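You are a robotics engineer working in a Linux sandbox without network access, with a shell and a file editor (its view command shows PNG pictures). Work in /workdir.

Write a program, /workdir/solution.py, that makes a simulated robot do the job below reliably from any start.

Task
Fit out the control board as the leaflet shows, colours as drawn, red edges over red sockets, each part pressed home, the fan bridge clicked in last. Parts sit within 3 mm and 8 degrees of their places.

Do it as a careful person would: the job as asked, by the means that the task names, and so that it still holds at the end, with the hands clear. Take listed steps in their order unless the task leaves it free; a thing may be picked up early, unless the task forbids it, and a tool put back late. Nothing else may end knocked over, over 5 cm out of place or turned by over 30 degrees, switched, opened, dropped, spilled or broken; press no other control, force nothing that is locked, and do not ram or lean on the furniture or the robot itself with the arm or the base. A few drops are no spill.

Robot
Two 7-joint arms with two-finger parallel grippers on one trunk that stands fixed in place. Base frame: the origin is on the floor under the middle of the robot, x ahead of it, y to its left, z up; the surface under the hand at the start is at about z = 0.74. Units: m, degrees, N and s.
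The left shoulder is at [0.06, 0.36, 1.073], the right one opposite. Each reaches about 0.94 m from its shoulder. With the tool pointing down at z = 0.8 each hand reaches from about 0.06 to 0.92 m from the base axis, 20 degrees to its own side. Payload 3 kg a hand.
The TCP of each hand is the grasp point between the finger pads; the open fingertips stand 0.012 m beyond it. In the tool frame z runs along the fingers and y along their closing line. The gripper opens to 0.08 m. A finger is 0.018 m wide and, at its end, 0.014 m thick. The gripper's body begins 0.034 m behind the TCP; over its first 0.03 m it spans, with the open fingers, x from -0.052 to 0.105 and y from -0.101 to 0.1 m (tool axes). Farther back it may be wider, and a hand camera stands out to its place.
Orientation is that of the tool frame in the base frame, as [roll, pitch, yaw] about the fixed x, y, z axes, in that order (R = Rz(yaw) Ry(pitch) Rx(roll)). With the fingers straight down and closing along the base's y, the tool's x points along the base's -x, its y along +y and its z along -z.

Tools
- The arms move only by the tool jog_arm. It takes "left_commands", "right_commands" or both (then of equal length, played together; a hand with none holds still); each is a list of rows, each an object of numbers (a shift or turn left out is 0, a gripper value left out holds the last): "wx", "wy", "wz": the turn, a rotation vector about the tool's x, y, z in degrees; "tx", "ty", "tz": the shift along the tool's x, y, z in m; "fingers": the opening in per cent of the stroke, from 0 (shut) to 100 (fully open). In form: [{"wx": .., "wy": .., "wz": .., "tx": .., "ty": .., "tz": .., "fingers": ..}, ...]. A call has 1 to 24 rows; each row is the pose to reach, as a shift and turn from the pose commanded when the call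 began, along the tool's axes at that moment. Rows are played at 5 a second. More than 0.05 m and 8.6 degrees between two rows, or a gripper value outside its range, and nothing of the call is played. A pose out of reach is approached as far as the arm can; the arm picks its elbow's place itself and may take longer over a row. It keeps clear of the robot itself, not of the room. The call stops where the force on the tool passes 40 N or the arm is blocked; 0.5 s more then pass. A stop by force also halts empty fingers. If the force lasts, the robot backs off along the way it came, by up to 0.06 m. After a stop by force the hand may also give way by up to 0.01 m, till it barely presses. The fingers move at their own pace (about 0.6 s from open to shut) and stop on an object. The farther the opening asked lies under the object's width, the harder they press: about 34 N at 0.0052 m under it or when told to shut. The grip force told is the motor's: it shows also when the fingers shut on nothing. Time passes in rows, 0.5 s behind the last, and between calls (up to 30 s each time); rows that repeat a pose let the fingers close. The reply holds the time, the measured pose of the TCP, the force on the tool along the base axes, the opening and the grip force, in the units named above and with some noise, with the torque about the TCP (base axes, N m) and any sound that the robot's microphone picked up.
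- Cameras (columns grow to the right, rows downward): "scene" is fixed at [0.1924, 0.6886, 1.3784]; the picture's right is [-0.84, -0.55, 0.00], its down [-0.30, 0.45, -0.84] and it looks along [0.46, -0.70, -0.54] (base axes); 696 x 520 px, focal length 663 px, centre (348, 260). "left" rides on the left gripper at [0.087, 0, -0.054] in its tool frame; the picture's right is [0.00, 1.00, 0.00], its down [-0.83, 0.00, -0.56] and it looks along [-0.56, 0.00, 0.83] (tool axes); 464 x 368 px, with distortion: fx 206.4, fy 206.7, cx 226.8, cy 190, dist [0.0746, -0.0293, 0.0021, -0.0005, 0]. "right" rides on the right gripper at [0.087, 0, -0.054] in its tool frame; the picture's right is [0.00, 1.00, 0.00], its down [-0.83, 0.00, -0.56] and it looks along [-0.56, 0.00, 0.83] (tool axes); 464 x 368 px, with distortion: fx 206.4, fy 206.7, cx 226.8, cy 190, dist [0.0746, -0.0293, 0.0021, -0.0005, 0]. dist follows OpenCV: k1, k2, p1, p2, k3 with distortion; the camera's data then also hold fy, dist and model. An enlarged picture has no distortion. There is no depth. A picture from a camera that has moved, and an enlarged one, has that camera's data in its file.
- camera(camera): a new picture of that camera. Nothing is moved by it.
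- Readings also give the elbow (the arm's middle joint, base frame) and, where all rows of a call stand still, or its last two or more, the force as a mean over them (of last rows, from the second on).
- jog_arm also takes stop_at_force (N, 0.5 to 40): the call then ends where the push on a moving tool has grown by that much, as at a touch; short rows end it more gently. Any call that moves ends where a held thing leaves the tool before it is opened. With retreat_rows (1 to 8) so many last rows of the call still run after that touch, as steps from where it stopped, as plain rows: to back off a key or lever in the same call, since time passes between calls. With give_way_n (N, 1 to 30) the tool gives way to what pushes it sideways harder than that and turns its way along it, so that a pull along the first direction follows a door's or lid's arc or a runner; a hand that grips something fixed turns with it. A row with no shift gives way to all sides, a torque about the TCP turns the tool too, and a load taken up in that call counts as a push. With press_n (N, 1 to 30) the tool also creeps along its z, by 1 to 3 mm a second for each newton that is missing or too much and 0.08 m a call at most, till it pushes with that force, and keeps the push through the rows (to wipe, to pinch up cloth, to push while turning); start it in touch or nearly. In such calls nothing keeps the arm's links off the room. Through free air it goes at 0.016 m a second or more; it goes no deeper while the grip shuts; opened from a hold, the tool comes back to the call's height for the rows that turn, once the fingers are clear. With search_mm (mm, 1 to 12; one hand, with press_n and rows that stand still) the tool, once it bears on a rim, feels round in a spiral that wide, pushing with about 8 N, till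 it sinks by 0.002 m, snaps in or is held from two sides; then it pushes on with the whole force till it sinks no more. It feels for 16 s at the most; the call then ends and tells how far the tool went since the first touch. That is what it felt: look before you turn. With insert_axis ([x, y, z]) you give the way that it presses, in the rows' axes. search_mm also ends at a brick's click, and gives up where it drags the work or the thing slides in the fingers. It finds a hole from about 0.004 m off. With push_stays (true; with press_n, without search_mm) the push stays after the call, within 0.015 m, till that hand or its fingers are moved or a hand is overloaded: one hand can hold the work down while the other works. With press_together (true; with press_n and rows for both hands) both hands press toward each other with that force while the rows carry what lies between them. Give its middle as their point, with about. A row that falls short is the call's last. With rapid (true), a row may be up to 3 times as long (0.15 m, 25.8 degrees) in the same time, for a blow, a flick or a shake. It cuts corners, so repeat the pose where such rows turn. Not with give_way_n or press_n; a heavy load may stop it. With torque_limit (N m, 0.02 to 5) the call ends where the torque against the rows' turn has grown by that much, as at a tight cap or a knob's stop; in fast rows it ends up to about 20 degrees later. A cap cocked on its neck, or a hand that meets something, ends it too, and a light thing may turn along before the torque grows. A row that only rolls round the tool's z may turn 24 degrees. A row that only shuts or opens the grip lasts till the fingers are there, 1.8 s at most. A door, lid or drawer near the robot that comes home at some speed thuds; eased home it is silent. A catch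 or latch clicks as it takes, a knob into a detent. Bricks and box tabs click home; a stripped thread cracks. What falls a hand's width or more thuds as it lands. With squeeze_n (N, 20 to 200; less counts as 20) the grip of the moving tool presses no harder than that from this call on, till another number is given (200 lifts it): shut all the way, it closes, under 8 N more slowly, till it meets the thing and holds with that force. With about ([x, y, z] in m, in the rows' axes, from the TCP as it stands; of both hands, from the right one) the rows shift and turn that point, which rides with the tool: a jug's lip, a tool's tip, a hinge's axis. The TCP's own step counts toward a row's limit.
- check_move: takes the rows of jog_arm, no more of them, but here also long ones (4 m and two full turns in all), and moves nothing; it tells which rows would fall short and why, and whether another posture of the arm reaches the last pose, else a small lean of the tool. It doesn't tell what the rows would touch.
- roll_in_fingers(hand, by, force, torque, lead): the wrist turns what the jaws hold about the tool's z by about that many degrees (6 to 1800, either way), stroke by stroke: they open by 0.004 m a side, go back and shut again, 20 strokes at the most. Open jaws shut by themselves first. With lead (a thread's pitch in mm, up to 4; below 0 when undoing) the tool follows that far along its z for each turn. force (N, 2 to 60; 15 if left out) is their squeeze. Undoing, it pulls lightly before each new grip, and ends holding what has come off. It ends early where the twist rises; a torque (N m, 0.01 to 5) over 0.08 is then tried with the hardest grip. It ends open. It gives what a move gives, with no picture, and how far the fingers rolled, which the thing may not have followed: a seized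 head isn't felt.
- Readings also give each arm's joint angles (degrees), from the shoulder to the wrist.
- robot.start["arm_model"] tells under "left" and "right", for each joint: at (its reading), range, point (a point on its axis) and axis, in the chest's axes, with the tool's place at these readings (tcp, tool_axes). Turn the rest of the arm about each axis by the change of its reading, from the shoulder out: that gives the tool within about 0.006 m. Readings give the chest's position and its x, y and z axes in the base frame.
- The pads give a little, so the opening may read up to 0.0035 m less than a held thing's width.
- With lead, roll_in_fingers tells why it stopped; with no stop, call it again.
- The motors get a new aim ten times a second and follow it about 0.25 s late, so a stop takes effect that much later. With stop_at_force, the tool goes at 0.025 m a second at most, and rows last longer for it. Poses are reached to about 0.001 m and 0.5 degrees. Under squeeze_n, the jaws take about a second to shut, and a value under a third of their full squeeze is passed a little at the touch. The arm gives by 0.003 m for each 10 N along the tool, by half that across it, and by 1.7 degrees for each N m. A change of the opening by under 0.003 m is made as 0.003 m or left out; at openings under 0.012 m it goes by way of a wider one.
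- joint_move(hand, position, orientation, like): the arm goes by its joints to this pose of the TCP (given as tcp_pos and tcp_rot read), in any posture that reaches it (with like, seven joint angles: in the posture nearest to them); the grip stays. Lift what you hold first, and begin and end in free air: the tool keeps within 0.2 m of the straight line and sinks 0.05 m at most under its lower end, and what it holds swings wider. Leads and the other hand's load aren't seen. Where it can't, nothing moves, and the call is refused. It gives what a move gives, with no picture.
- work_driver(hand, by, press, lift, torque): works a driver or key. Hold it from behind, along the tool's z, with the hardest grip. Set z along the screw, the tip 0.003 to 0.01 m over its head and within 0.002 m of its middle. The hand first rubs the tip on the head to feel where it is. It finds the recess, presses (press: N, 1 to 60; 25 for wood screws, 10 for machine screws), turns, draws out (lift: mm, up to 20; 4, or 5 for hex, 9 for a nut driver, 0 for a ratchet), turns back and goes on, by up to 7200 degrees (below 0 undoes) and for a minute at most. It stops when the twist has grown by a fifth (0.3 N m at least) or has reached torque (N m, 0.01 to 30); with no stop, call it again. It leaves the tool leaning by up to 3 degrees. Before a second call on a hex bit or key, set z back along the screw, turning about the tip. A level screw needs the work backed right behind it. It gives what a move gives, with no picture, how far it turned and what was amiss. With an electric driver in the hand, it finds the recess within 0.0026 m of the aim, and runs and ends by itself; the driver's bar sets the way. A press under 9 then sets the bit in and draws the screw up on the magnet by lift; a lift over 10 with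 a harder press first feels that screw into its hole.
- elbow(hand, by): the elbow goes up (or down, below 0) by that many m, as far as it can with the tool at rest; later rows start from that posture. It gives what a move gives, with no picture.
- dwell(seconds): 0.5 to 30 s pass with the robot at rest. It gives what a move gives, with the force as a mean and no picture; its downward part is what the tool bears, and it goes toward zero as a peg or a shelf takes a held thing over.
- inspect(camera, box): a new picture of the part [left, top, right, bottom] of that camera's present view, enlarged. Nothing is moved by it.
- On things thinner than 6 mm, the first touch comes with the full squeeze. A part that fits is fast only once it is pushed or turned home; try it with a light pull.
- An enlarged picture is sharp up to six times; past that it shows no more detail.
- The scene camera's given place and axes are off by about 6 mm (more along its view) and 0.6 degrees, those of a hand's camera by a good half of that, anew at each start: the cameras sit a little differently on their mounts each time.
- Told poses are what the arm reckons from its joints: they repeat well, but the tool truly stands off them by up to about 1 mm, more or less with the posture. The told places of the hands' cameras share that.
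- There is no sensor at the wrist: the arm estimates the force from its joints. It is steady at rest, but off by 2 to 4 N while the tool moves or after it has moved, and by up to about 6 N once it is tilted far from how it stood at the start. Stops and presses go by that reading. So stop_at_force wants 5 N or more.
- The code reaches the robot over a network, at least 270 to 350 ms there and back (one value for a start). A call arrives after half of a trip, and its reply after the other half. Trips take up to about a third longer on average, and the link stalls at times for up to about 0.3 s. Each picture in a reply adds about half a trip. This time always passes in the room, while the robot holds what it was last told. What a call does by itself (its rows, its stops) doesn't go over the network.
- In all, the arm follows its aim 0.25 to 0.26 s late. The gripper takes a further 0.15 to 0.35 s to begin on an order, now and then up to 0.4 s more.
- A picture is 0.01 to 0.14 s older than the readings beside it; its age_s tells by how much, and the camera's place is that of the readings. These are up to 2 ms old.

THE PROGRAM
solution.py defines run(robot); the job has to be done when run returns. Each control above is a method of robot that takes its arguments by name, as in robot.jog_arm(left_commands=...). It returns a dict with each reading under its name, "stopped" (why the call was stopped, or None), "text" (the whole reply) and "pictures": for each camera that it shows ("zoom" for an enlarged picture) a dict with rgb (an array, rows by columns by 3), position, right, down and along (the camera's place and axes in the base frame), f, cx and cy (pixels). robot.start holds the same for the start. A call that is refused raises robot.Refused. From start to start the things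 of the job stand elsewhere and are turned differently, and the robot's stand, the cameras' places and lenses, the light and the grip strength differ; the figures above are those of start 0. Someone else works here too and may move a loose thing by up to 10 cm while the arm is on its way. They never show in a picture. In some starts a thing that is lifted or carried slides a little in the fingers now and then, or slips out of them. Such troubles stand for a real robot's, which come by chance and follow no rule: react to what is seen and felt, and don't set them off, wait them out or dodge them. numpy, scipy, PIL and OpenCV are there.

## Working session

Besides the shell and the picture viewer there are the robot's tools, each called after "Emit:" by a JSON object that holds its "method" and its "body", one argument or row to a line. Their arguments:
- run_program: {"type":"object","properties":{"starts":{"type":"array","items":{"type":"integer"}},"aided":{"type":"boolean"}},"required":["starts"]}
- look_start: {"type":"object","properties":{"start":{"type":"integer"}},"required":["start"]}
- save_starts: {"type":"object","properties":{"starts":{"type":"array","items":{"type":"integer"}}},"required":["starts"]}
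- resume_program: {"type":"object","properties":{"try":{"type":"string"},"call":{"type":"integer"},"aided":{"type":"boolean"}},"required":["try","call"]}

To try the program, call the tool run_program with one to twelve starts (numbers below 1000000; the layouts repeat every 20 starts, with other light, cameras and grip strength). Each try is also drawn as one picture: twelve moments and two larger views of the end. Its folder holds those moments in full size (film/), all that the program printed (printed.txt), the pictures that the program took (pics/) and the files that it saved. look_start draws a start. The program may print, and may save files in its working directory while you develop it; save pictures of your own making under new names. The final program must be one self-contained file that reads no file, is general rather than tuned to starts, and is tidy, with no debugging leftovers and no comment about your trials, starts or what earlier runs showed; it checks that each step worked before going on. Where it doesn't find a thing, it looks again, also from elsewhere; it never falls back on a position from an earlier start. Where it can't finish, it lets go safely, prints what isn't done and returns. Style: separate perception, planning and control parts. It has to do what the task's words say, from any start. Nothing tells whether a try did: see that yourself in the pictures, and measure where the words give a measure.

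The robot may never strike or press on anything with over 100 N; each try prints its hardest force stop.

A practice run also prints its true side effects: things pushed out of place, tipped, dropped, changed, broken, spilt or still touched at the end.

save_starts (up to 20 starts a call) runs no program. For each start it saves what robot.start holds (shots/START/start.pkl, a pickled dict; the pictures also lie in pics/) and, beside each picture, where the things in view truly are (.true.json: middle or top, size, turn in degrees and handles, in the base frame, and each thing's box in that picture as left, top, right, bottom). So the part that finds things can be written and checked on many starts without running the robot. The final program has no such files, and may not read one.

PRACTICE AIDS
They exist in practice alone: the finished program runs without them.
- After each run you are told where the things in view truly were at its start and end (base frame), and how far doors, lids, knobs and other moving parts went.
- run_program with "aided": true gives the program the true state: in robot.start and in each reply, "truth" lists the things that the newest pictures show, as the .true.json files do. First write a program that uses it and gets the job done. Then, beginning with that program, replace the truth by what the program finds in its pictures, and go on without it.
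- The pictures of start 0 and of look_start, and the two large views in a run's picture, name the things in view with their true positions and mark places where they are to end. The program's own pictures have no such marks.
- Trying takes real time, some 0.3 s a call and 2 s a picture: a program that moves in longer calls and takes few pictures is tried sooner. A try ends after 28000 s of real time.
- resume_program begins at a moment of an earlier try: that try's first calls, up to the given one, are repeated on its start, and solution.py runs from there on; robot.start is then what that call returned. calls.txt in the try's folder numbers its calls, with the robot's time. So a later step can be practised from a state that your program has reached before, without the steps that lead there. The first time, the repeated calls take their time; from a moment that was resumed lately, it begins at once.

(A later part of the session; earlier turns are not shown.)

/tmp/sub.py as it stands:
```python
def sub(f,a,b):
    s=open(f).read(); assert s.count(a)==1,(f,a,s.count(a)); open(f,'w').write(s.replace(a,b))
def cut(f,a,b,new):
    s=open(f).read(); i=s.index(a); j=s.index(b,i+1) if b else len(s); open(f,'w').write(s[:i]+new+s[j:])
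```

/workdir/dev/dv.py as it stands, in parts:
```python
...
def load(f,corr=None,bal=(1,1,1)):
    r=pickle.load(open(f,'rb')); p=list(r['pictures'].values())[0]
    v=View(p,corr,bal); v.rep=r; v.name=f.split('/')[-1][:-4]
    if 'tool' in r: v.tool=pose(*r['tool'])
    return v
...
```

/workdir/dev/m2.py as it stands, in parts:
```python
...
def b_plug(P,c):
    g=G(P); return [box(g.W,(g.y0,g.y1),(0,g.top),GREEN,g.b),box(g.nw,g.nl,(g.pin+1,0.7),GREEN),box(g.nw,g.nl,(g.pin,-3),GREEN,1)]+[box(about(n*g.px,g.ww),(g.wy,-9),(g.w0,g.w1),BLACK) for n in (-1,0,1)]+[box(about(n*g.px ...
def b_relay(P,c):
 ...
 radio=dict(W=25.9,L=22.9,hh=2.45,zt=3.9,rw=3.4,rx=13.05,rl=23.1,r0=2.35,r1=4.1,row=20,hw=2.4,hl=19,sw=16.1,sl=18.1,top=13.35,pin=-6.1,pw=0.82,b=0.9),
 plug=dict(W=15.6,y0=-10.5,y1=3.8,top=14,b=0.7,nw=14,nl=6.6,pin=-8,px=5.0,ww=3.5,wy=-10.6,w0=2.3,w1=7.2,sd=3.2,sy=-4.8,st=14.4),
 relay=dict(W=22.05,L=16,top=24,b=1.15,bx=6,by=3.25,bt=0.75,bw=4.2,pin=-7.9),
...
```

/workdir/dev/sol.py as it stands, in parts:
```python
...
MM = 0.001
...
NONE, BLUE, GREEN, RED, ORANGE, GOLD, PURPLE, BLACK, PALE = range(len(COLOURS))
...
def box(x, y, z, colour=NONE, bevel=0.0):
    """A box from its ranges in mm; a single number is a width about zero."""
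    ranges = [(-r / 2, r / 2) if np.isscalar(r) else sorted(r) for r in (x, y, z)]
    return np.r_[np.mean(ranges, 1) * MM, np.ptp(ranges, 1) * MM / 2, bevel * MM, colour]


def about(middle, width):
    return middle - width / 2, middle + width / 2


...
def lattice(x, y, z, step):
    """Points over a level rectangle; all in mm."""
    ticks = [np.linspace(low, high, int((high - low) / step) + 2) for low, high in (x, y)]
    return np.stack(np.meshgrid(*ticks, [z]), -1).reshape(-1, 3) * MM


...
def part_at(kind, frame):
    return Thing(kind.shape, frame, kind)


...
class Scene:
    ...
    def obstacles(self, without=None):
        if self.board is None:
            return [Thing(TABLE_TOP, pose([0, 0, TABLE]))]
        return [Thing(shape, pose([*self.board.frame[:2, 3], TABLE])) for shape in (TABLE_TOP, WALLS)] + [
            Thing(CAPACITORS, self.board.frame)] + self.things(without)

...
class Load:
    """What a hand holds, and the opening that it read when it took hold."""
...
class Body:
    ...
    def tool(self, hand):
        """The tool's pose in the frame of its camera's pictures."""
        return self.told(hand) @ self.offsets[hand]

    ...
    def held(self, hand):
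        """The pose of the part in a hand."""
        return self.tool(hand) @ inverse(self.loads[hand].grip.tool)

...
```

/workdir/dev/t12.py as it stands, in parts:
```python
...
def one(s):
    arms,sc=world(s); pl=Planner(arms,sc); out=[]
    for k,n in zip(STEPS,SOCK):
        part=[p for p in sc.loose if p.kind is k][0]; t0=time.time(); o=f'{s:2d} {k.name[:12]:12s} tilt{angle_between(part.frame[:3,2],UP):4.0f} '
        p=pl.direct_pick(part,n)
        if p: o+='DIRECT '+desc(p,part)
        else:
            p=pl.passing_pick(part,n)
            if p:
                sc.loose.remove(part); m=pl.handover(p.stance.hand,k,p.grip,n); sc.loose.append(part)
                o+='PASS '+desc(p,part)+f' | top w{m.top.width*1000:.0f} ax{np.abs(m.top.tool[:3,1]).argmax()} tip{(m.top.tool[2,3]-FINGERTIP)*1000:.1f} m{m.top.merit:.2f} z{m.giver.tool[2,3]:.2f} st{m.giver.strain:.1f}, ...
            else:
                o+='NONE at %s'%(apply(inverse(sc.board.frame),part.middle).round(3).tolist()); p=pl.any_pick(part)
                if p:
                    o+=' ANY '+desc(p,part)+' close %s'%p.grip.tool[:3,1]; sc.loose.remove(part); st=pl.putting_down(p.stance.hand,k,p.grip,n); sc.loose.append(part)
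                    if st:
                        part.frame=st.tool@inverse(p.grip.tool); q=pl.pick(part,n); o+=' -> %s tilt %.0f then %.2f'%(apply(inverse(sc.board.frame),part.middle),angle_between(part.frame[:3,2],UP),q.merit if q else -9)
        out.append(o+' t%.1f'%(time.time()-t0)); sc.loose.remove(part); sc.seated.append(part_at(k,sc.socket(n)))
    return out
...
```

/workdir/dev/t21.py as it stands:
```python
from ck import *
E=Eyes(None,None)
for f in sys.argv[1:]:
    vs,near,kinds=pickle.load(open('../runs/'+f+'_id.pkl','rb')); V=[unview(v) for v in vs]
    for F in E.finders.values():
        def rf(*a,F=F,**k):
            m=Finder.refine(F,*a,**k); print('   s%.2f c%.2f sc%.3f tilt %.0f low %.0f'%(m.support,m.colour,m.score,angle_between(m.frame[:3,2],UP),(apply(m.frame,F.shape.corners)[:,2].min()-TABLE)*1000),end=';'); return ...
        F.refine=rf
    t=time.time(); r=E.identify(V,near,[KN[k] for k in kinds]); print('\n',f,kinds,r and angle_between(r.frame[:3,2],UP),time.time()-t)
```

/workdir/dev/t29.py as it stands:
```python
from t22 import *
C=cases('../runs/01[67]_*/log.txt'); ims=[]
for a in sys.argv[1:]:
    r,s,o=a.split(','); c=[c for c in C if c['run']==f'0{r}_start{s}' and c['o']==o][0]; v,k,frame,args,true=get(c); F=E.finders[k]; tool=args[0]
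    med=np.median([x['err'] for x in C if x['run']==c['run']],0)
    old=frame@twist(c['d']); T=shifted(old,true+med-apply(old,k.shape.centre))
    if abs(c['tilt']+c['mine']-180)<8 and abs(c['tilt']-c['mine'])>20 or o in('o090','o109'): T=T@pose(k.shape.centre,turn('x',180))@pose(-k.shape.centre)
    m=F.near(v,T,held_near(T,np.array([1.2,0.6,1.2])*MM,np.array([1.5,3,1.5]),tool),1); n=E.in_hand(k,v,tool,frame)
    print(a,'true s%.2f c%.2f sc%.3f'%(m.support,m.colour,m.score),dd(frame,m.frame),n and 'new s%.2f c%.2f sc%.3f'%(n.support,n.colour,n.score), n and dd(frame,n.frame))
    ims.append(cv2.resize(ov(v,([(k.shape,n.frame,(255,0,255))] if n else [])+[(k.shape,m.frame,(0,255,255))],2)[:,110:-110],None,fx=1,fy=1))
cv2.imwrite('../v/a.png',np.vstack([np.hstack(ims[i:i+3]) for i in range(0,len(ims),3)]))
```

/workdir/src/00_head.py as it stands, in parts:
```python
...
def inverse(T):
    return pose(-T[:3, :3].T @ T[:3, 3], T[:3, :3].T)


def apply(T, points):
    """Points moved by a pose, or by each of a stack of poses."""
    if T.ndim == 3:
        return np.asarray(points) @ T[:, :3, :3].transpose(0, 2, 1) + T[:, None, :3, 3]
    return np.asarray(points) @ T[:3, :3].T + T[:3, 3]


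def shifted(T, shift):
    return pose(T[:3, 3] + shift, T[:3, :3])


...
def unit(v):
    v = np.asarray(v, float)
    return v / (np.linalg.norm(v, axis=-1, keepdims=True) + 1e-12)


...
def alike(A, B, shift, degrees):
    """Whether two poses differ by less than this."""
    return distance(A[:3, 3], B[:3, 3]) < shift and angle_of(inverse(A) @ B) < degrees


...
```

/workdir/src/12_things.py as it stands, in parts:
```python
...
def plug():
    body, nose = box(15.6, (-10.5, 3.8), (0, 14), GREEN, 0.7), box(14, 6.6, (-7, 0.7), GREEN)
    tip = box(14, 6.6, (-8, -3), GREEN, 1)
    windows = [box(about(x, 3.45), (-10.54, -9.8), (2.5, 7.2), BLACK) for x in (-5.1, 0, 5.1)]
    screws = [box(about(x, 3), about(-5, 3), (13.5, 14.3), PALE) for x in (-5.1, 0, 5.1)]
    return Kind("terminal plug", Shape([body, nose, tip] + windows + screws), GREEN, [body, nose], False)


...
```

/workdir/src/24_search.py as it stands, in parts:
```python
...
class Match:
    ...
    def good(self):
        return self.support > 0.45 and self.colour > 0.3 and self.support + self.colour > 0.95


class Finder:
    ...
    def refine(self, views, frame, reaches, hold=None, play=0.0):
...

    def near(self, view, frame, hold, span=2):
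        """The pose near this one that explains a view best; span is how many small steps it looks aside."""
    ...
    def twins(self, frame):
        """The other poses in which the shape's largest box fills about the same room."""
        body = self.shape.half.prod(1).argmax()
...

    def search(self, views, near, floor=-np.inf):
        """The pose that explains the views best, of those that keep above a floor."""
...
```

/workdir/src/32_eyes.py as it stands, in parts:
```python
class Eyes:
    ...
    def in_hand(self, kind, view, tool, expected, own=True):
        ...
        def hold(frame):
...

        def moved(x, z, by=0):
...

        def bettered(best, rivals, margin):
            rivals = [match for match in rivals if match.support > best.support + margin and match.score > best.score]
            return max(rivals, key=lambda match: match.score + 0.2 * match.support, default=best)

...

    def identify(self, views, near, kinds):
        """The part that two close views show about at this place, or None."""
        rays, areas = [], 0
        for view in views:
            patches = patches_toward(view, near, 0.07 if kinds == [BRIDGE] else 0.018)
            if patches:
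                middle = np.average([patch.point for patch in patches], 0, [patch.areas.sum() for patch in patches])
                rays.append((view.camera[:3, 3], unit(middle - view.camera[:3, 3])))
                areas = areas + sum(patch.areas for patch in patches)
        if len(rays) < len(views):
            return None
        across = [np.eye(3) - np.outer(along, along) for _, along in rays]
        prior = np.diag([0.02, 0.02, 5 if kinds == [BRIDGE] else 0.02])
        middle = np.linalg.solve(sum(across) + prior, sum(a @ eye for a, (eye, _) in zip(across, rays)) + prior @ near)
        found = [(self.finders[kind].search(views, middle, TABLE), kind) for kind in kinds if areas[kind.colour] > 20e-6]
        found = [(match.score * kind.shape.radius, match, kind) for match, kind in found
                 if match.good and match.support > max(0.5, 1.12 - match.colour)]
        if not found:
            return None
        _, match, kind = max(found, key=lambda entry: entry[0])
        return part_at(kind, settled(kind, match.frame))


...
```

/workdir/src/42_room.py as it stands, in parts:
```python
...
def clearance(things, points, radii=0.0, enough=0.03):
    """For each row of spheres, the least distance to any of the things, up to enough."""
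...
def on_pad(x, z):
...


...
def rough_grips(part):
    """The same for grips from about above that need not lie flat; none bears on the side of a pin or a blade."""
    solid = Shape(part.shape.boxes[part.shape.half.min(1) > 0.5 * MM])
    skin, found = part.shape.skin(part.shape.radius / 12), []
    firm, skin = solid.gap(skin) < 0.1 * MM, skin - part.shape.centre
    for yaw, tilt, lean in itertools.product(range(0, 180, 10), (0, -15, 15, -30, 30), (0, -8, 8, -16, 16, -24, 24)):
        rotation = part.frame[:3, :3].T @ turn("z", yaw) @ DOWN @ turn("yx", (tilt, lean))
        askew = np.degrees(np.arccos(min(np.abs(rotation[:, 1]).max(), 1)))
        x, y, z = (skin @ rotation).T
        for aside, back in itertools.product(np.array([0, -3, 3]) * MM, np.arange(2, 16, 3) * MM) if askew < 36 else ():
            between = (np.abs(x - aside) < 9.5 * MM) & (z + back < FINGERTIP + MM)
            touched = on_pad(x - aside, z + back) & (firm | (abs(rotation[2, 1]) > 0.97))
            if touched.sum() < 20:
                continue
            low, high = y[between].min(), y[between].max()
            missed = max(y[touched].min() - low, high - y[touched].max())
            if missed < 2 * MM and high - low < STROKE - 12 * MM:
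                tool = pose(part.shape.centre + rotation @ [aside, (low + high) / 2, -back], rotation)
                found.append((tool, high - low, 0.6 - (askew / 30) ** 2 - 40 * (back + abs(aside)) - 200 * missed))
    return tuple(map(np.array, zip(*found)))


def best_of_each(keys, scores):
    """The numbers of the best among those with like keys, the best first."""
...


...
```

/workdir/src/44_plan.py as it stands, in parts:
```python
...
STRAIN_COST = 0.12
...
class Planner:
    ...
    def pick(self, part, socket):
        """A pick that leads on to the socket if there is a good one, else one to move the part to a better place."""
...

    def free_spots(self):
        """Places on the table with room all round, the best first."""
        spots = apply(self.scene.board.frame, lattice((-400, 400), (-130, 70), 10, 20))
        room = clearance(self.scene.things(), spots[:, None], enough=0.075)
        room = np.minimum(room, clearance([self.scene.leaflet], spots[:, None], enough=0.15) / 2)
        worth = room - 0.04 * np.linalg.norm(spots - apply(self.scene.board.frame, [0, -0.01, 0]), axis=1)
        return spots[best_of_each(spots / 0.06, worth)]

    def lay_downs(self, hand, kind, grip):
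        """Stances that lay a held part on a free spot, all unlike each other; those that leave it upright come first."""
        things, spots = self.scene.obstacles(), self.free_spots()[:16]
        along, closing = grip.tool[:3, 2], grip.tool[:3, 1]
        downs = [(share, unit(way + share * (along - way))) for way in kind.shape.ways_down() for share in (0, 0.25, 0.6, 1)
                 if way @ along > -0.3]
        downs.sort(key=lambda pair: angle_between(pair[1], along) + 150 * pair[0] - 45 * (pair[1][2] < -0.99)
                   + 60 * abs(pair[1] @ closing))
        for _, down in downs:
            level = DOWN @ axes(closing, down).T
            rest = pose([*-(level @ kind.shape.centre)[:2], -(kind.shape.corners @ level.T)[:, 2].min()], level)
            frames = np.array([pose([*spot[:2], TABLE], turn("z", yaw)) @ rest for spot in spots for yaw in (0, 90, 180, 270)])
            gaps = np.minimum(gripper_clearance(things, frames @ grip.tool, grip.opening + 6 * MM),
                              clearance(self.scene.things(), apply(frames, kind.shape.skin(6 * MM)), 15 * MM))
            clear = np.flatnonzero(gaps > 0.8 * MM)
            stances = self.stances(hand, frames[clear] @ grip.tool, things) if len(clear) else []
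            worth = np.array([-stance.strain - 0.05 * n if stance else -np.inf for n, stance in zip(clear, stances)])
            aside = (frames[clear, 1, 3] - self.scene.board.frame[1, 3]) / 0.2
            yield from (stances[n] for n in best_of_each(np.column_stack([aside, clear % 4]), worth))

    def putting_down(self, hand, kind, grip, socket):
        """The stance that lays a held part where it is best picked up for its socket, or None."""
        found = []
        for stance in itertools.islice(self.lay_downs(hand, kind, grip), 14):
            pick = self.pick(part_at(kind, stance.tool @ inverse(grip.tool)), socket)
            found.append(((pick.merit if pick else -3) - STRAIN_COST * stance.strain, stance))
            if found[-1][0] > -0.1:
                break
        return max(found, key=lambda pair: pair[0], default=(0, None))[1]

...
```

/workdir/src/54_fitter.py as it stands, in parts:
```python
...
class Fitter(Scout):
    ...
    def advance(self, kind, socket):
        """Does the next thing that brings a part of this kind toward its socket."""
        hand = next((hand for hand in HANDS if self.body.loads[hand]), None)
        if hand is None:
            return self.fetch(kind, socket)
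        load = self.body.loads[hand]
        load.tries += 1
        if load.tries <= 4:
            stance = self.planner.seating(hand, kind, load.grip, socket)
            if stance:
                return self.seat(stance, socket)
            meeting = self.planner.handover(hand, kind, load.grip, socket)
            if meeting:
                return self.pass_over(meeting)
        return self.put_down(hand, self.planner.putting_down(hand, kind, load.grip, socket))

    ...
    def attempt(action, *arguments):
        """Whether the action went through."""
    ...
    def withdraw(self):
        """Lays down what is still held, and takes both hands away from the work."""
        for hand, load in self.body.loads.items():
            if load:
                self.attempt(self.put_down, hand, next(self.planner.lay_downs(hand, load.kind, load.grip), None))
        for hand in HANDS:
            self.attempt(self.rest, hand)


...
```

View /workdir/v/a.png

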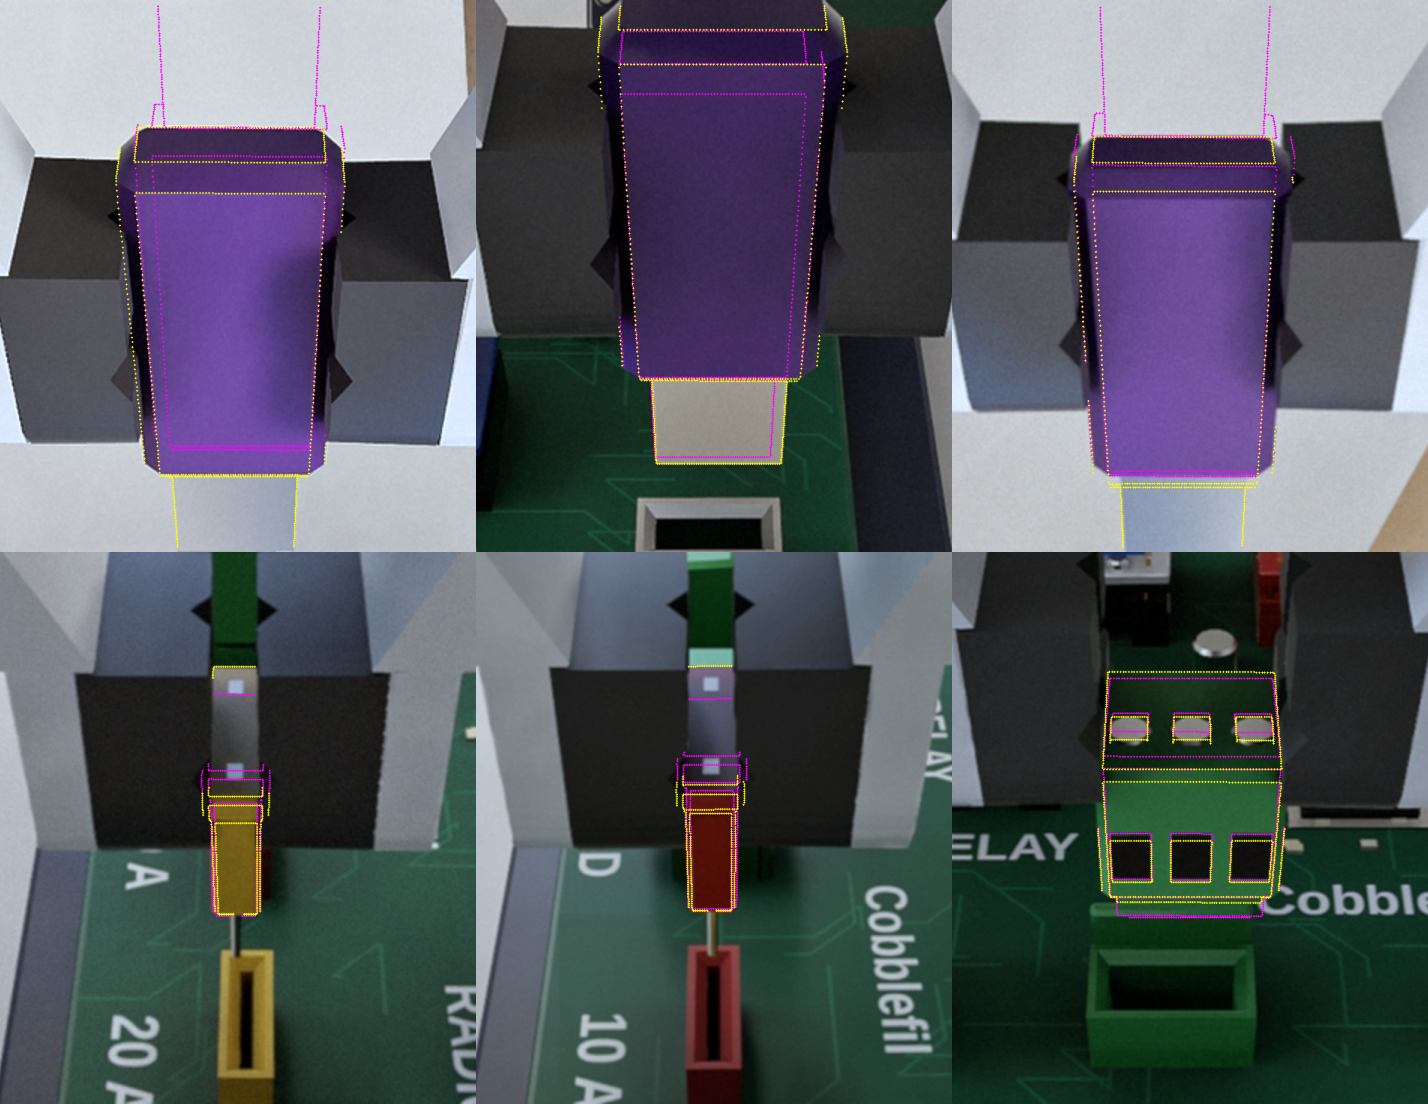

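```bash
cd /workdir; python - <<'E'
import sys; sys.path.insert(0,'/tmp')
from sub import *
f='src/32_eyes.py'
cut(f,'        def bettered(','    def identify','''        def bettered(best, rivals, support):
            rivals = [match for match in rivals if match.support > support and match.score > best.score]
            return max(rivals, key=lambda match: match.score + 0.2 * match.support, default=best)

        finder = self.finders[kind]
        best = finder.near(view, expected, hold(expected), 2 if own else 4)
        if best.support < 0.85:
            down, sight = unit(-tool[2, [0, 2]] + [0, 0.3]), unit(expected[:3, 3] - view.camera[:3, 3])
            frames = [moved(*by * down) for by in (4, 8)] + [shifted(expected, by * MM * sight) for by in (-9, -4.5, 5)]
            best = bettered(best, [finder.near(view, frame, hold(frame), 1) for frame in frames], best.support + 0.06)
        if best.support < 0.8:
            frames = [moved(x, z, by) for x, z in ((0, 0), (5, 0), (-5, 0), (0, 5), (0, -5)) for by in (0, -15, 15, -35, 35)]
            rivals = [finder.refine([view], frame, (20, 14, 9, 6, 4, 3, 2), hold(frame)) for frame in frames]
            best = bettered(best, rivals, np.clip(0.75, best.support + 0.08, best.support + 0.25))
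        if best.support < 0.7:
            rivals = [finder.near(view, frame, hold(frame), 1) for frame in finder.twins(best.frame)]
            rivals.append(finder.search([view], apply(expected, kind.shape.centre)))
            best = bettered(best, rivals, np.clip(0.75, best.support + 0.15, best.support + 0.25))
        unmoved = alike(best.frame, expected, 1.6 * MM, 3) and best.support > 0.35 and best.colour > 0.25
        return best if best.good or unmoved else None

''')
f='src/24_search.py'
sub(f,'self.support > 0.45 and self.colour > 0.3','self.support > 0.45 and self.colour > 0.3')
E
dev/build.sh; cd dev; export OMP_NUM_THREADS=1 OPENBLAS_NUM_THREADS=1; python t29.py 16,8,o092 17,16,o102 17,18,o109 17,18,o096 17,3,o093 17,17,o072 & python t21.py 017_start10/o074 017_start10/o077 017_start10/o078 017_start18/o123 | grep -v "^   s"; wait; grep -E "o074|o077|o078" ../runs/017_start10/log.txt; grep o123 ../runs/017_start18/log.txt; timeout 500 python t8.py
```

```text
 017_start10/o074 ['relay'] 118.56257941708824 2.222264051437378
 017_start10/o077 ['relay'] 179.92681941722742 1.8977103233337402
 017_start10/o078 ['relay'] 179.8549980872224 1.9331107139587402
 017_start18/o123 ['fan bridge'] 70.96164932634102 2.302631139755249
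16,8,o092 true s0.77 c0.94 sc0.627 [-0.5  6.3 25.8] [-174.3   -0.3    0.2] new s0.51 c0.95 sc0.475 [ 0.  -0.6 -2.5] [-0.6 -0.1 -0.1]
17,16,o102 true s0.91 c0.87 sc0.435 [-0.6  7.   5.5] [ 0.6 -0.  -0.1] new s0.75 c0.97 sc0.406 [-0.  -0.4 -0.8] [ 1.   0.1 -0.1]
17,18,o109 true s0.61 c0.90 sc0.460 [ 0.6 -6.  27.6] [179.3  -2.   -0.4] new s0.78 c0.93 sc0.535 [ 0.6 -4.8 27. ] [  -1.5 -179.6    9.3]
17,18,o096 true s0.45 c0.50 sc0.074 [0.8 0.2 0.7] [ 0.5  0.3 -0.1] new s0.46 c0.50 sc0.078 [0.7 0.2 0.6] [ 0.2  0.3 -0.1]
17,3,o093 true s0.57 c0.50 sc0.008 [ 0.9 -0.2  0.6] [-0.1 -0.7  0.2] new s0.48 c0.51 sc0.005 [0.5 0.  0.3] [-0.1 -0.8  0. ]
17,17,o072 true s0.56 c0.91 sc0.237 [-0.1 -0.4  0.4] [0.2 0.2 0.2] new s0.69 c0.93 sc0.268 [ 0.  -0.7 -0.7] [-7.2  0.   0. ]
 917.7   identify o074_id relay [-69. -24.  29.] T err [-5.9  0.4 -3.5] tilt 119/61
 970.4   identify o077_id None None None
1006.8   identify o078_id None None None
1394.1   identify o123_id None None None
blue stepper driver 60 tilt err [0.19 0.34 0.83] pos [1.71 2.42 3.66] sup [0.81 0.9  0.93] col [0.88 0.9  0.92] t 1.4
fan bridge 20 tilt err [0.34 0.59 0.74] pos [1.66 2.32 3.25] sup [0.84 0.88 0.93] col [0.92 0.93 0.94] t 0.9
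firmware stick 20 tilt err [0.13 0.27 0.34] pos [1.62 2.44 2.58] sup [0.61 0.64 0.72] col [0.95 0.95 0.96] t 1.1
gold stepper driver 20 tilt err [0.12 0.35 1.83] pos [1.8  2.33 3.62] sup [0.67 0.89 0.93] col [0.84 0.87 0.89] t 1.4
radio module 20 tilt err [0.23 0.42 0.65] pos [1.79 2.13 2.47] sup [0.83 0.84 0.91] col [0.86 0.86 0.88] t 1.1
red fuse 20 tilt err [0.23 0.32 0.34] pos [1.57 2.26 2.6 ] sup [0.89 0.91 0.96] col [0.95 0.95 0.96] t 0.6
relay 20 tilt err [0.12 0.34 0.49] pos [1.58 2.21 3.24] sup [0.86 0.86 0.92] col [0.91 0.92 0.95] t 0.8
terminal plug 40 tilt err [0.11 0.25 0.45] pos [1.58 2.37 3.73] sup [0.83 0.87 0.92] col [0.92 0.93 0.95] t 1.1
yellow fuse 20 tilt err [0.21 0.29 0.4 ] pos [1.57 2.48 2.55] sup [0.89 0.94 0.95] col [0.93 0.94 0.95] t 0.6
```

```bash
cd /workdir; sed -i 's/(13.5, 14.3), PALE) for x/(13.5, 14.3)) for x/' src/12_things.py; dev/build.sh dev/dbg.py; cd dev; export OMP_NUM_THREADS=1 OPENBLAS_NUM_THREADS=1; python t29.py 17,17,o072 16,7,o073 17,13,o071; timeout 500 python t12.py "[1,11,2,0]" | cut -c1-170
```

```text
17,17,o072 true s0.76 c0.90 sc0.247 [-0.1 -1.4  0.5] [-5.   0.2  0.3] new s0.70 c0.89 sc0.235 [-0.1 -1.8  0.8] [-5.1  0.4  0.6]
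16,7,o073 true s0.67 c0.84 sc0.203 [-0.  -0.5  0. ] [-3.1 -0.   0.3] new s0.84 c0.85 sc0.248 [ 0.  -0.3  0.1] [-2.3 -0.   0.1]
17,13,o071 true s0.70 c0.67 sc0.081 [-0. -0.  0.] [-0.1  0.   0.1] new s0.70 c0.67 sc0.081 [-0. -0.  0.] [-0.1  0.   0.2]
 1 blue stepper tilt 105 PASS l w23 lean0 own105 m-0.32 st0.3 | top w12 ax0 tip6.5 m1.00 z0.84 st3.2,0.9 t1.9
 1 blue stepper tilt 106 NONE at [-0.154, 0.104, 0.009] ANY l w25 lean8 own98 m-0.05 st0.2 close [-0.13  0.1  -0.99] -> [0.2  0.02 0.01] tilt 104 then 0.03 t4.1
 1 blue stepper tilt 106 PASS r w23 lean1 own105 m0.16 st0.4 | top w12 ax0 tip6.5 m1.00 z0.84 st0.6,1.0 t1.9
 1 gold stepper tilt 106 PASS r w23 lean16 own90 m0.07 st0.6 | top w13 ax1 tip9.5 m0.85 z0.83 st0.9,0.3 t1.4
 1 radio module tilt   0 DIRECT r w16 lean0 own0 m0.78 st0.3 t0.7
 1 relay        tilt  90 PASS l w22 lean0 own90 m0.81 st0.1 | top w22 ax0 tip16.7 m0.90 z0.82 st0.4,1.0 t4.3
 1 terminal plu tilt  90 NONE at [-0.208, 0.081, 0.007] ANY l w16 lean15 own75 m0.84 st0.3 close [1. 0. 0.] -> [-0.4   0.02  0.01] tilt 90 then -0.04 t19.8
 1 terminal plu tilt  90 PASS l w16 lean0 own90 m-0.02 st0.4 | top w16 ax0 tip8.8 m0.58 z0.81 st0.6,0.8 t1.9
 1 yellow fuse  tilt   0 DIRECT r w5 lean0 own0 m0.86 st1.3 t1.1
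 1 red fuse     tilt   0 DIRECT r w5 lean0 own0 m0.86 st0.4 t1.1
 1 firmware sti tilt   0 DIRECT r w17 lean0 own0 m1.00 st0.9 t1.3
 1 fan bridge   tilt   0 DIRECT r w42 lean15 own15 m0.73 st0.3 t1.9
11 blue stepper tilt 106 NONE at [-0.207, -0.047, 0.009] ANY l w24 lean8 own98 m-0.07 st0.2 close [-0.13  0.05 -0.99] -> [-0.28 -0.13  0.01] tilt 104 then 0.14 t3.9
11 blue stepper tilt 106 PASS l w23 lean16 own90 m0.06 st0.2 | top w13 ax1 tip9.5 m0.85 z0.81 st0.5,0.7 t1.1
11 blue stepper tilt 106 PASS r w23 lean1 own105 m0.16 st0.1 | top w12 ax0 tip6.5 m1.00 z0.84 st1.1,0.3 t1.8
11 gold stepper tilt 106 PASS r w23 lean16 own90 m0.06 st0.3 | top w13 ax1 tip9.5 m0.85 z0.83 st0.8,0.3 t1.5
11 radio module tilt   0 DIRECT r w18 lean0 own0 m0.78 st0.2 t0.7
11 relay        tilt  90 NONE at [-0.047, 0.099, 0.008] ANY r w32 lean0 own90 m0.23 st0.4 close [-0.03  0.01  1.  ] -> [ 0.38 -0.04  0.01] tilt 90 then 0.79 t10.2
11 terminal plu tilt  90 PASS r w16 lean0 own90 m-0.04 st0.4 | top w16 ax0 tip8.8 m0.58 z0.81 st0.5,0.6 t2.1
11 terminal plu tilt  90 PASS l w16 lean0 own90 m-0.05 st0.5 | top w16 ax0 tip8.8 m0.58 z0.81 st0.4,1.0 t1.7
11 yellow fuse  tilt   0 DIRECT r w5 lean0 own0 m0.91 st0.2 t1.3
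11 red fuse     tilt   0 DIRECT r w5 lean0 own0 m0.87 st0.1 t1.2
11 firmware sti tilt   0 DIRECT r w8 lean0 own0 m1.00 st0.3 t1.7
11 fan bridge   tilt   0 DIRECT r w42 lean0 own0 m1.00 st0.1 t2.2
 2 blue stepper tilt 106 NONE at [-0.19, 0.102, 0.009] ANY l w13 lean31 own75 m0.13 st0.6 close [ 0. -1.  0.] -> [-0.38 -0.13  0.01] tilt 104 then 0.14 t4.4
 2 blue stepper tilt 106 PASS r w23 lean29 own135 m-0.25 st0.5 | top w13 ax1 tip11.0 m0.75 z0.85 st0.7,0.6 t3.2
 2 blue stepper tilt 106 NONE at [0.326, -0.066, 0.013] ANY r w23 lean1 own105 m0.40 st0.2 close [0. 1. 0.] -> [-0.38 -0.13  0.01] tilt 104 then 0.13 t10.4
 2 gold stepper tilt 106 PASS l w23 lean16 own90 m0.05 st0.3 | top w13 ax1 tip9.5 m0.85 z0.81 st0.4,0.6 t1.2
 2 radio module tilt  24 DIRECT r w16 lean24 own0 m0.71 st0.4 t0.4
 2 relay        tilt  90 PASS r w22 lean0 own90 m0.81 st0.3 | top w22 ax0 tip16.7 m0.90 z0.82 st0.4,0.7 t4.6
 2 terminal plu tilt  90 PASS l w16 lean0 own90 m-0.03 st0.2 | top w16 ax0 tip8.8 m0.58 z0.81 st0.4,0.6 t1.7
 2 terminal plu tilt  90 PASS l w16 lean0 own90 m-0.02 st0.3 | top w16 ax0 tip8.8 m0.58 z0.81 st0.4,0.6 t1.7
 2 yellow fuse  tilt   0 DIRECT r w5 lean0 own0 m0.97 st0.1 t1.0
 2 red fuse     tilt   0 DIRECT r w5 lean0 own0 m0.93 st0.1 t1.0
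 2 firmware sti tilt   0 DIRECT r w17 lean0 own0 m1.00 st0.1 t1.3
 2 fan bridge   tilt   0 DIRECT r w42 lean0 own0 m1.00 st0.2 t0.7
 0 blue stepper tilt 106 PASS l w23 lean1 own105 m0.16 st0.2 | top w12 ax0 tip6.5 m1.00 z0.86 st0.4,0.6 t2.3
 0 blue stepper tilt 106 NONE at [-0.073, -0.098, 0.009] ANY r w25 lean8 own98 m-0.04 st0.3 close [-0.14 -0.09 -0.99] -> [ 0.38 -0.09  0.01] tilt 104 then 0.02 t3.4
 0 blue stepper tilt  58 NONE at [0.119, 0.056, 0.012] ANY r w23 lean22 own50 m-1.40 st0.3 close [-0.11 -0.93 -0.36] -> [-0.36 -0.13  0.01] tilt 92 then 0.06 t3.8
 0 gold stepper tilt 106 PASS l w23 lean1 own105 m-0.16 st0.3 | top w13 ax1 tip11.0 m0.61 z0.81 st0.6,0.5 t1.4
 0 radio module tilt   0 DIRECT r w16 lean0 own0 m0.78 st0.1 t0.4
 0 relay        tilt   0 DIRECT l w22 lean0 own0 m1.00 st0.2 t1.5
 0 terminal plu tilt  90 PASS l w16 lean0 own90 m-0.35 st0.1 | top w16 ax0 tip8.8 m0.58 z0.84 st0.4,0.8 t2.2
 0 terminal plu tilt  90 PASS r w16 lean0 own90 m-0.03 st0.4 | top w16 ax0 tip8.8 m0.58 z0.83 st0.6,0.6 t2.6
 0 yellow fuse  tilt   0 DIRECT r w5 lean0 own0 m0.90 st0.1 t1.0
 0 red fuse     tilt   0 DIRECT r w5 lean0 own0 m0.86 st0.1 t1.0
 0 firmware sti tilt   0 DIRECT r w17 lean0 own0 m1.00 st0.1 t1.4
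 0 fan bridge   tilt   0 DIRECT r w42 lean0 own0 m1.00 st0.3 t0.7
```

```bash
cd /workdir/dev; export OMP_NUM_THREADS=1 OPENBLAS_NUM_THREADS=1; sed -i 's/(12,g.st),PALE,0.0)/(12,g.st))/; s/wy=-10.6,w0=2.3,w1=7.2/wy=-10.85,w0=2.5,w1=6.8/; s/(g.wy,-9)/(min(g.wy,-10.6),-9)/' m2.py; python m2.py plug
```

```text
75
plug sup [0.73 0.81 0.92] W=15.60, y0=-10.49, y1=3.83, top=14.02, b=0.71, nw=14.02, nl=6.59, pin=-7.98, px=5.11, ww=3.38, wy=-10.71, w0=2.77, w1=6.70, sd=3.20, sy=-4.80, st=14.40
plug sup [0.78 0.84 0.92] W=15.62, y0=-10.50, y1=3.83, top=14.04, b=0.71, nw=14.03, nl=6.59, pin=-7.98, px=5.11, ww=3.39, wy=-10.71, w0=3.08, w1=6.60, sd=3.20, sy=-4.80, st=14.40
plug sup [0.78 0.84 0.92] W=15.63, y0=-10.51, y1=3.84, top=14.05, b=0.71, nw=14.04, nl=6.60, pin=-7.99, px=5.12, ww=3.39, wy=-10.72, w0=3.08, w1=6.53, sd=3.20, sy=-4.80, st=14.40
```

```bash
cd /workdir; python - <<'E'
import sys; sys.path.insert(0,'/tmp')
from sub import *
sub('src/12_things.py','box(about(x, 3.45), (-10.54, -9.8), (2.5, 7.2), BLACK)','box(about(x, 3.4), (-10.7, -9.8), (3.1, 6.5), BLACK)')
f='src/42_room.py'
sub(f,'''            touched = on_pad(x - aside, z + back) & (firm | (abs(rotation[2, 1]) > 0.97))
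''','''            touched = on_pad(x - aside, z + back) & (firm | end_on)
''')
sub(f,'''        x, y, z = (skin @ rotation).T
''','''        end_on = abs(rotation[2, 1]) > 0.97
        x, y, z = (skin @ rotation).T
''')
sub(f,'''                found.append((tool, high - low, 0.6 - (askew / 30) ** 2 - 40 * (back + abs(aside)) - 200 * missed))''','''                flaws = (askew / 30) ** 2 + 0.4 * end_on + 40 * (back + abs(aside)) + 200 * missed
                found.append((tool, high - low, 0.6 - flaws))''')
f='src/44_plan.py'
cut(f,'    def free_spots','        along, closing','''    def free_spots(self, near):
        """Places well on the table with room all round, the best first."""
        board = self.scene.board.frame
        spots = apply(board, lattice((-400, 400), (-120, 70), 10, 20))
        spots = spots[spots[:, 0] > board[0, 3] - 0.125]
        room = clearance(self.scene.things(), spots[:, None], enough=0.06)
        room = np.minimum(room, clearance([self.scene.leaflet], spots[:, None], enough=0.15) / 2)
        worth = room - 0.03 * np.linalg.norm(spots - near, axis=1) - 0.1 * np.maximum(board[0, 3] - spots[:, 0], 0)
        return spots[best_of_each(spots / 0.06, worth)]

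    def lay_downs(self, hand, load, near):
        """Stances that lay a held part on a free spot, all unlike each other; those that leave it upright come first."""
        kind, grip = load.kind, load.grip
        things, spots = self.scene.obstacles(), self.free_spots(near)[:24]
''')
sub(f,'-stance.strain - 0.05 * n if','-stance.strain - 0.03 * n if')
sub(f,'def putting_down(self, hand, kind, grip, socket):','def putting_down(self, hand, load, near, socket):')
sub(f,'self.lay_downs(hand, kind, grip), 14)','self.lay_downs(hand, load, near), 14)')
sub(f,'part_at(kind, stance.tool @ inverse(grip.tool)), socket)','part_at(load.kind, stance.tool @ inverse(load.grip.tool)), socket)')
sub(f,'''            found.append(((pick.merit if pick else -3) - STRAIN_COST * stance.strain, stance))
            if found[-1][0] > -0.1:''','''            found.append(((pick.merit if pick else -3) - STRAIN_COST * stance.strain, stance))
            if found[-1][0] > -0.2 - 0.03 * len(found):''')
f='src/54_fitter.py'
sub(f,'self.planner.putting_down(hand, kind, load.grip, socket)','self.planner.putting_down(hand, load, self.body.held(hand)[:3, 3], socket)')
sub(f,'''                self.attempt(self.put_down, hand, next(self.planner.lay_downs(hand, load.kind, load.grip), None))''','''                stances = self.planner.lay_downs(hand, load, self.body.held(hand)[:3, 3])
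                self.attempt(self.put_down, hand, next(stances, None))''')
sub('dev/t12.py','pl.putting_down(p.stance.hand,k,p.grip,n)','pl.putting_down(p.stance.hand,Load(k,p.grip,0),part.middle,n)')
E
dev/build.sh dev/dbg.py; cd dev; export OMP_NUM_THREADS=1 OPENBLAS_NUM_THREADS=1; python t29.py 17,17,o072 16,7,o073 17,13,o071; timeout 500 python t12.py "[1,11,2,0]" | grep NONE | cut -c1-170
```

```text
17,17,o072 true s0.67 c0.90 sc0.239 [-0.1 -0.5  0.4] [0.1 0.2 0.2] new s0.67 c0.90 sc0.239 [-0.  -0.5  0.4] [0.1 0.1 0.2]
16,7,o073 true s0.75 c0.83 sc0.231 [ 0.  -0.2  0.1] [ 0.1 -0.1  0.1] new s0.75 c0.83 sc0.230 [ 0.  -0.2  0.1] [ 0.1 -0.1  0.1]
17,13,o071 true s0.70 c0.67 sc0.085 [-0. -0. -0.] [-0.1  0.   0.1] new s0.70 c0.67 sc0.086 [-0. -0. -0.] [-0.1  0.   0.1]
 1 blue stepper tilt 106 NONE at [-0.154, 0.104, 0.009] ANY l w25 lean8 own98 m-0.45 st0.2 close [-0.13  0.1  -0.99] -> [-0.4   0.03  0.01] tilt 104 then 0.02 t3.5
 1 terminal plu tilt  90 NONE at [-0.208, 0.081, 0.007] ANY l w16 lean15 own75 m0.84 st0.3 close [1. 0. 0.] -> [-0.4   0.03  0.01] tilt 86 then -0.08 t4.8
11 blue stepper tilt 106 NONE at [-0.207, -0.047, 0.009] ANY l w13 lean1 own105 m-0.08 st0.2 close [0. 1. 0.] -> [-0.28 -0.12  0.01] tilt 104 then 0.13 t3.9
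11 relay        tilt  90 NONE at [-0.047, 0.099, 0.008] ANY r w32 lean0 own90 m-0.17 st0.4 close [-0.03  0.01  1.  ] -> [0.36 0.07 0.01] tilt 90 then 0.79 t9.3
 2 blue stepper tilt 106 NONE at [-0.19, 0.102, 0.009] ANY l w13 lean31 own75 m0.13 st0.6 close [ 0. -1.  0.] -> [-0.38  0.01  0.01] tilt 104 then 0.14 t4.4
 2 blue stepper tilt 106 NONE at [0.326, -0.066, 0.013] ANY r w23 lean1 own105 m0.40 st0.2 close [0. 1. 0.] -> [-0.38 -0.08  0.01] tilt 104 then 0.13 t20.4
 0 blue stepper tilt 106 NONE at [-0.073, -0.098, 0.009] ANY l w13 lean1 own105 m-0.27 st0.3 close [ 0. -1.  0.] -> [-0.38 -0.01  0.01] tilt 104 then 0.03 t3.3
 0 blue stepper tilt  58 NONE at [0.119, 0.056, 0.012] ANY r w23 lean22 own50 m-1.40 st0.3 close [-0.11 -0.93 -0.36] -> [-0.34 -0.12  0.01] tilt 92 then 0.06 t8.8
```

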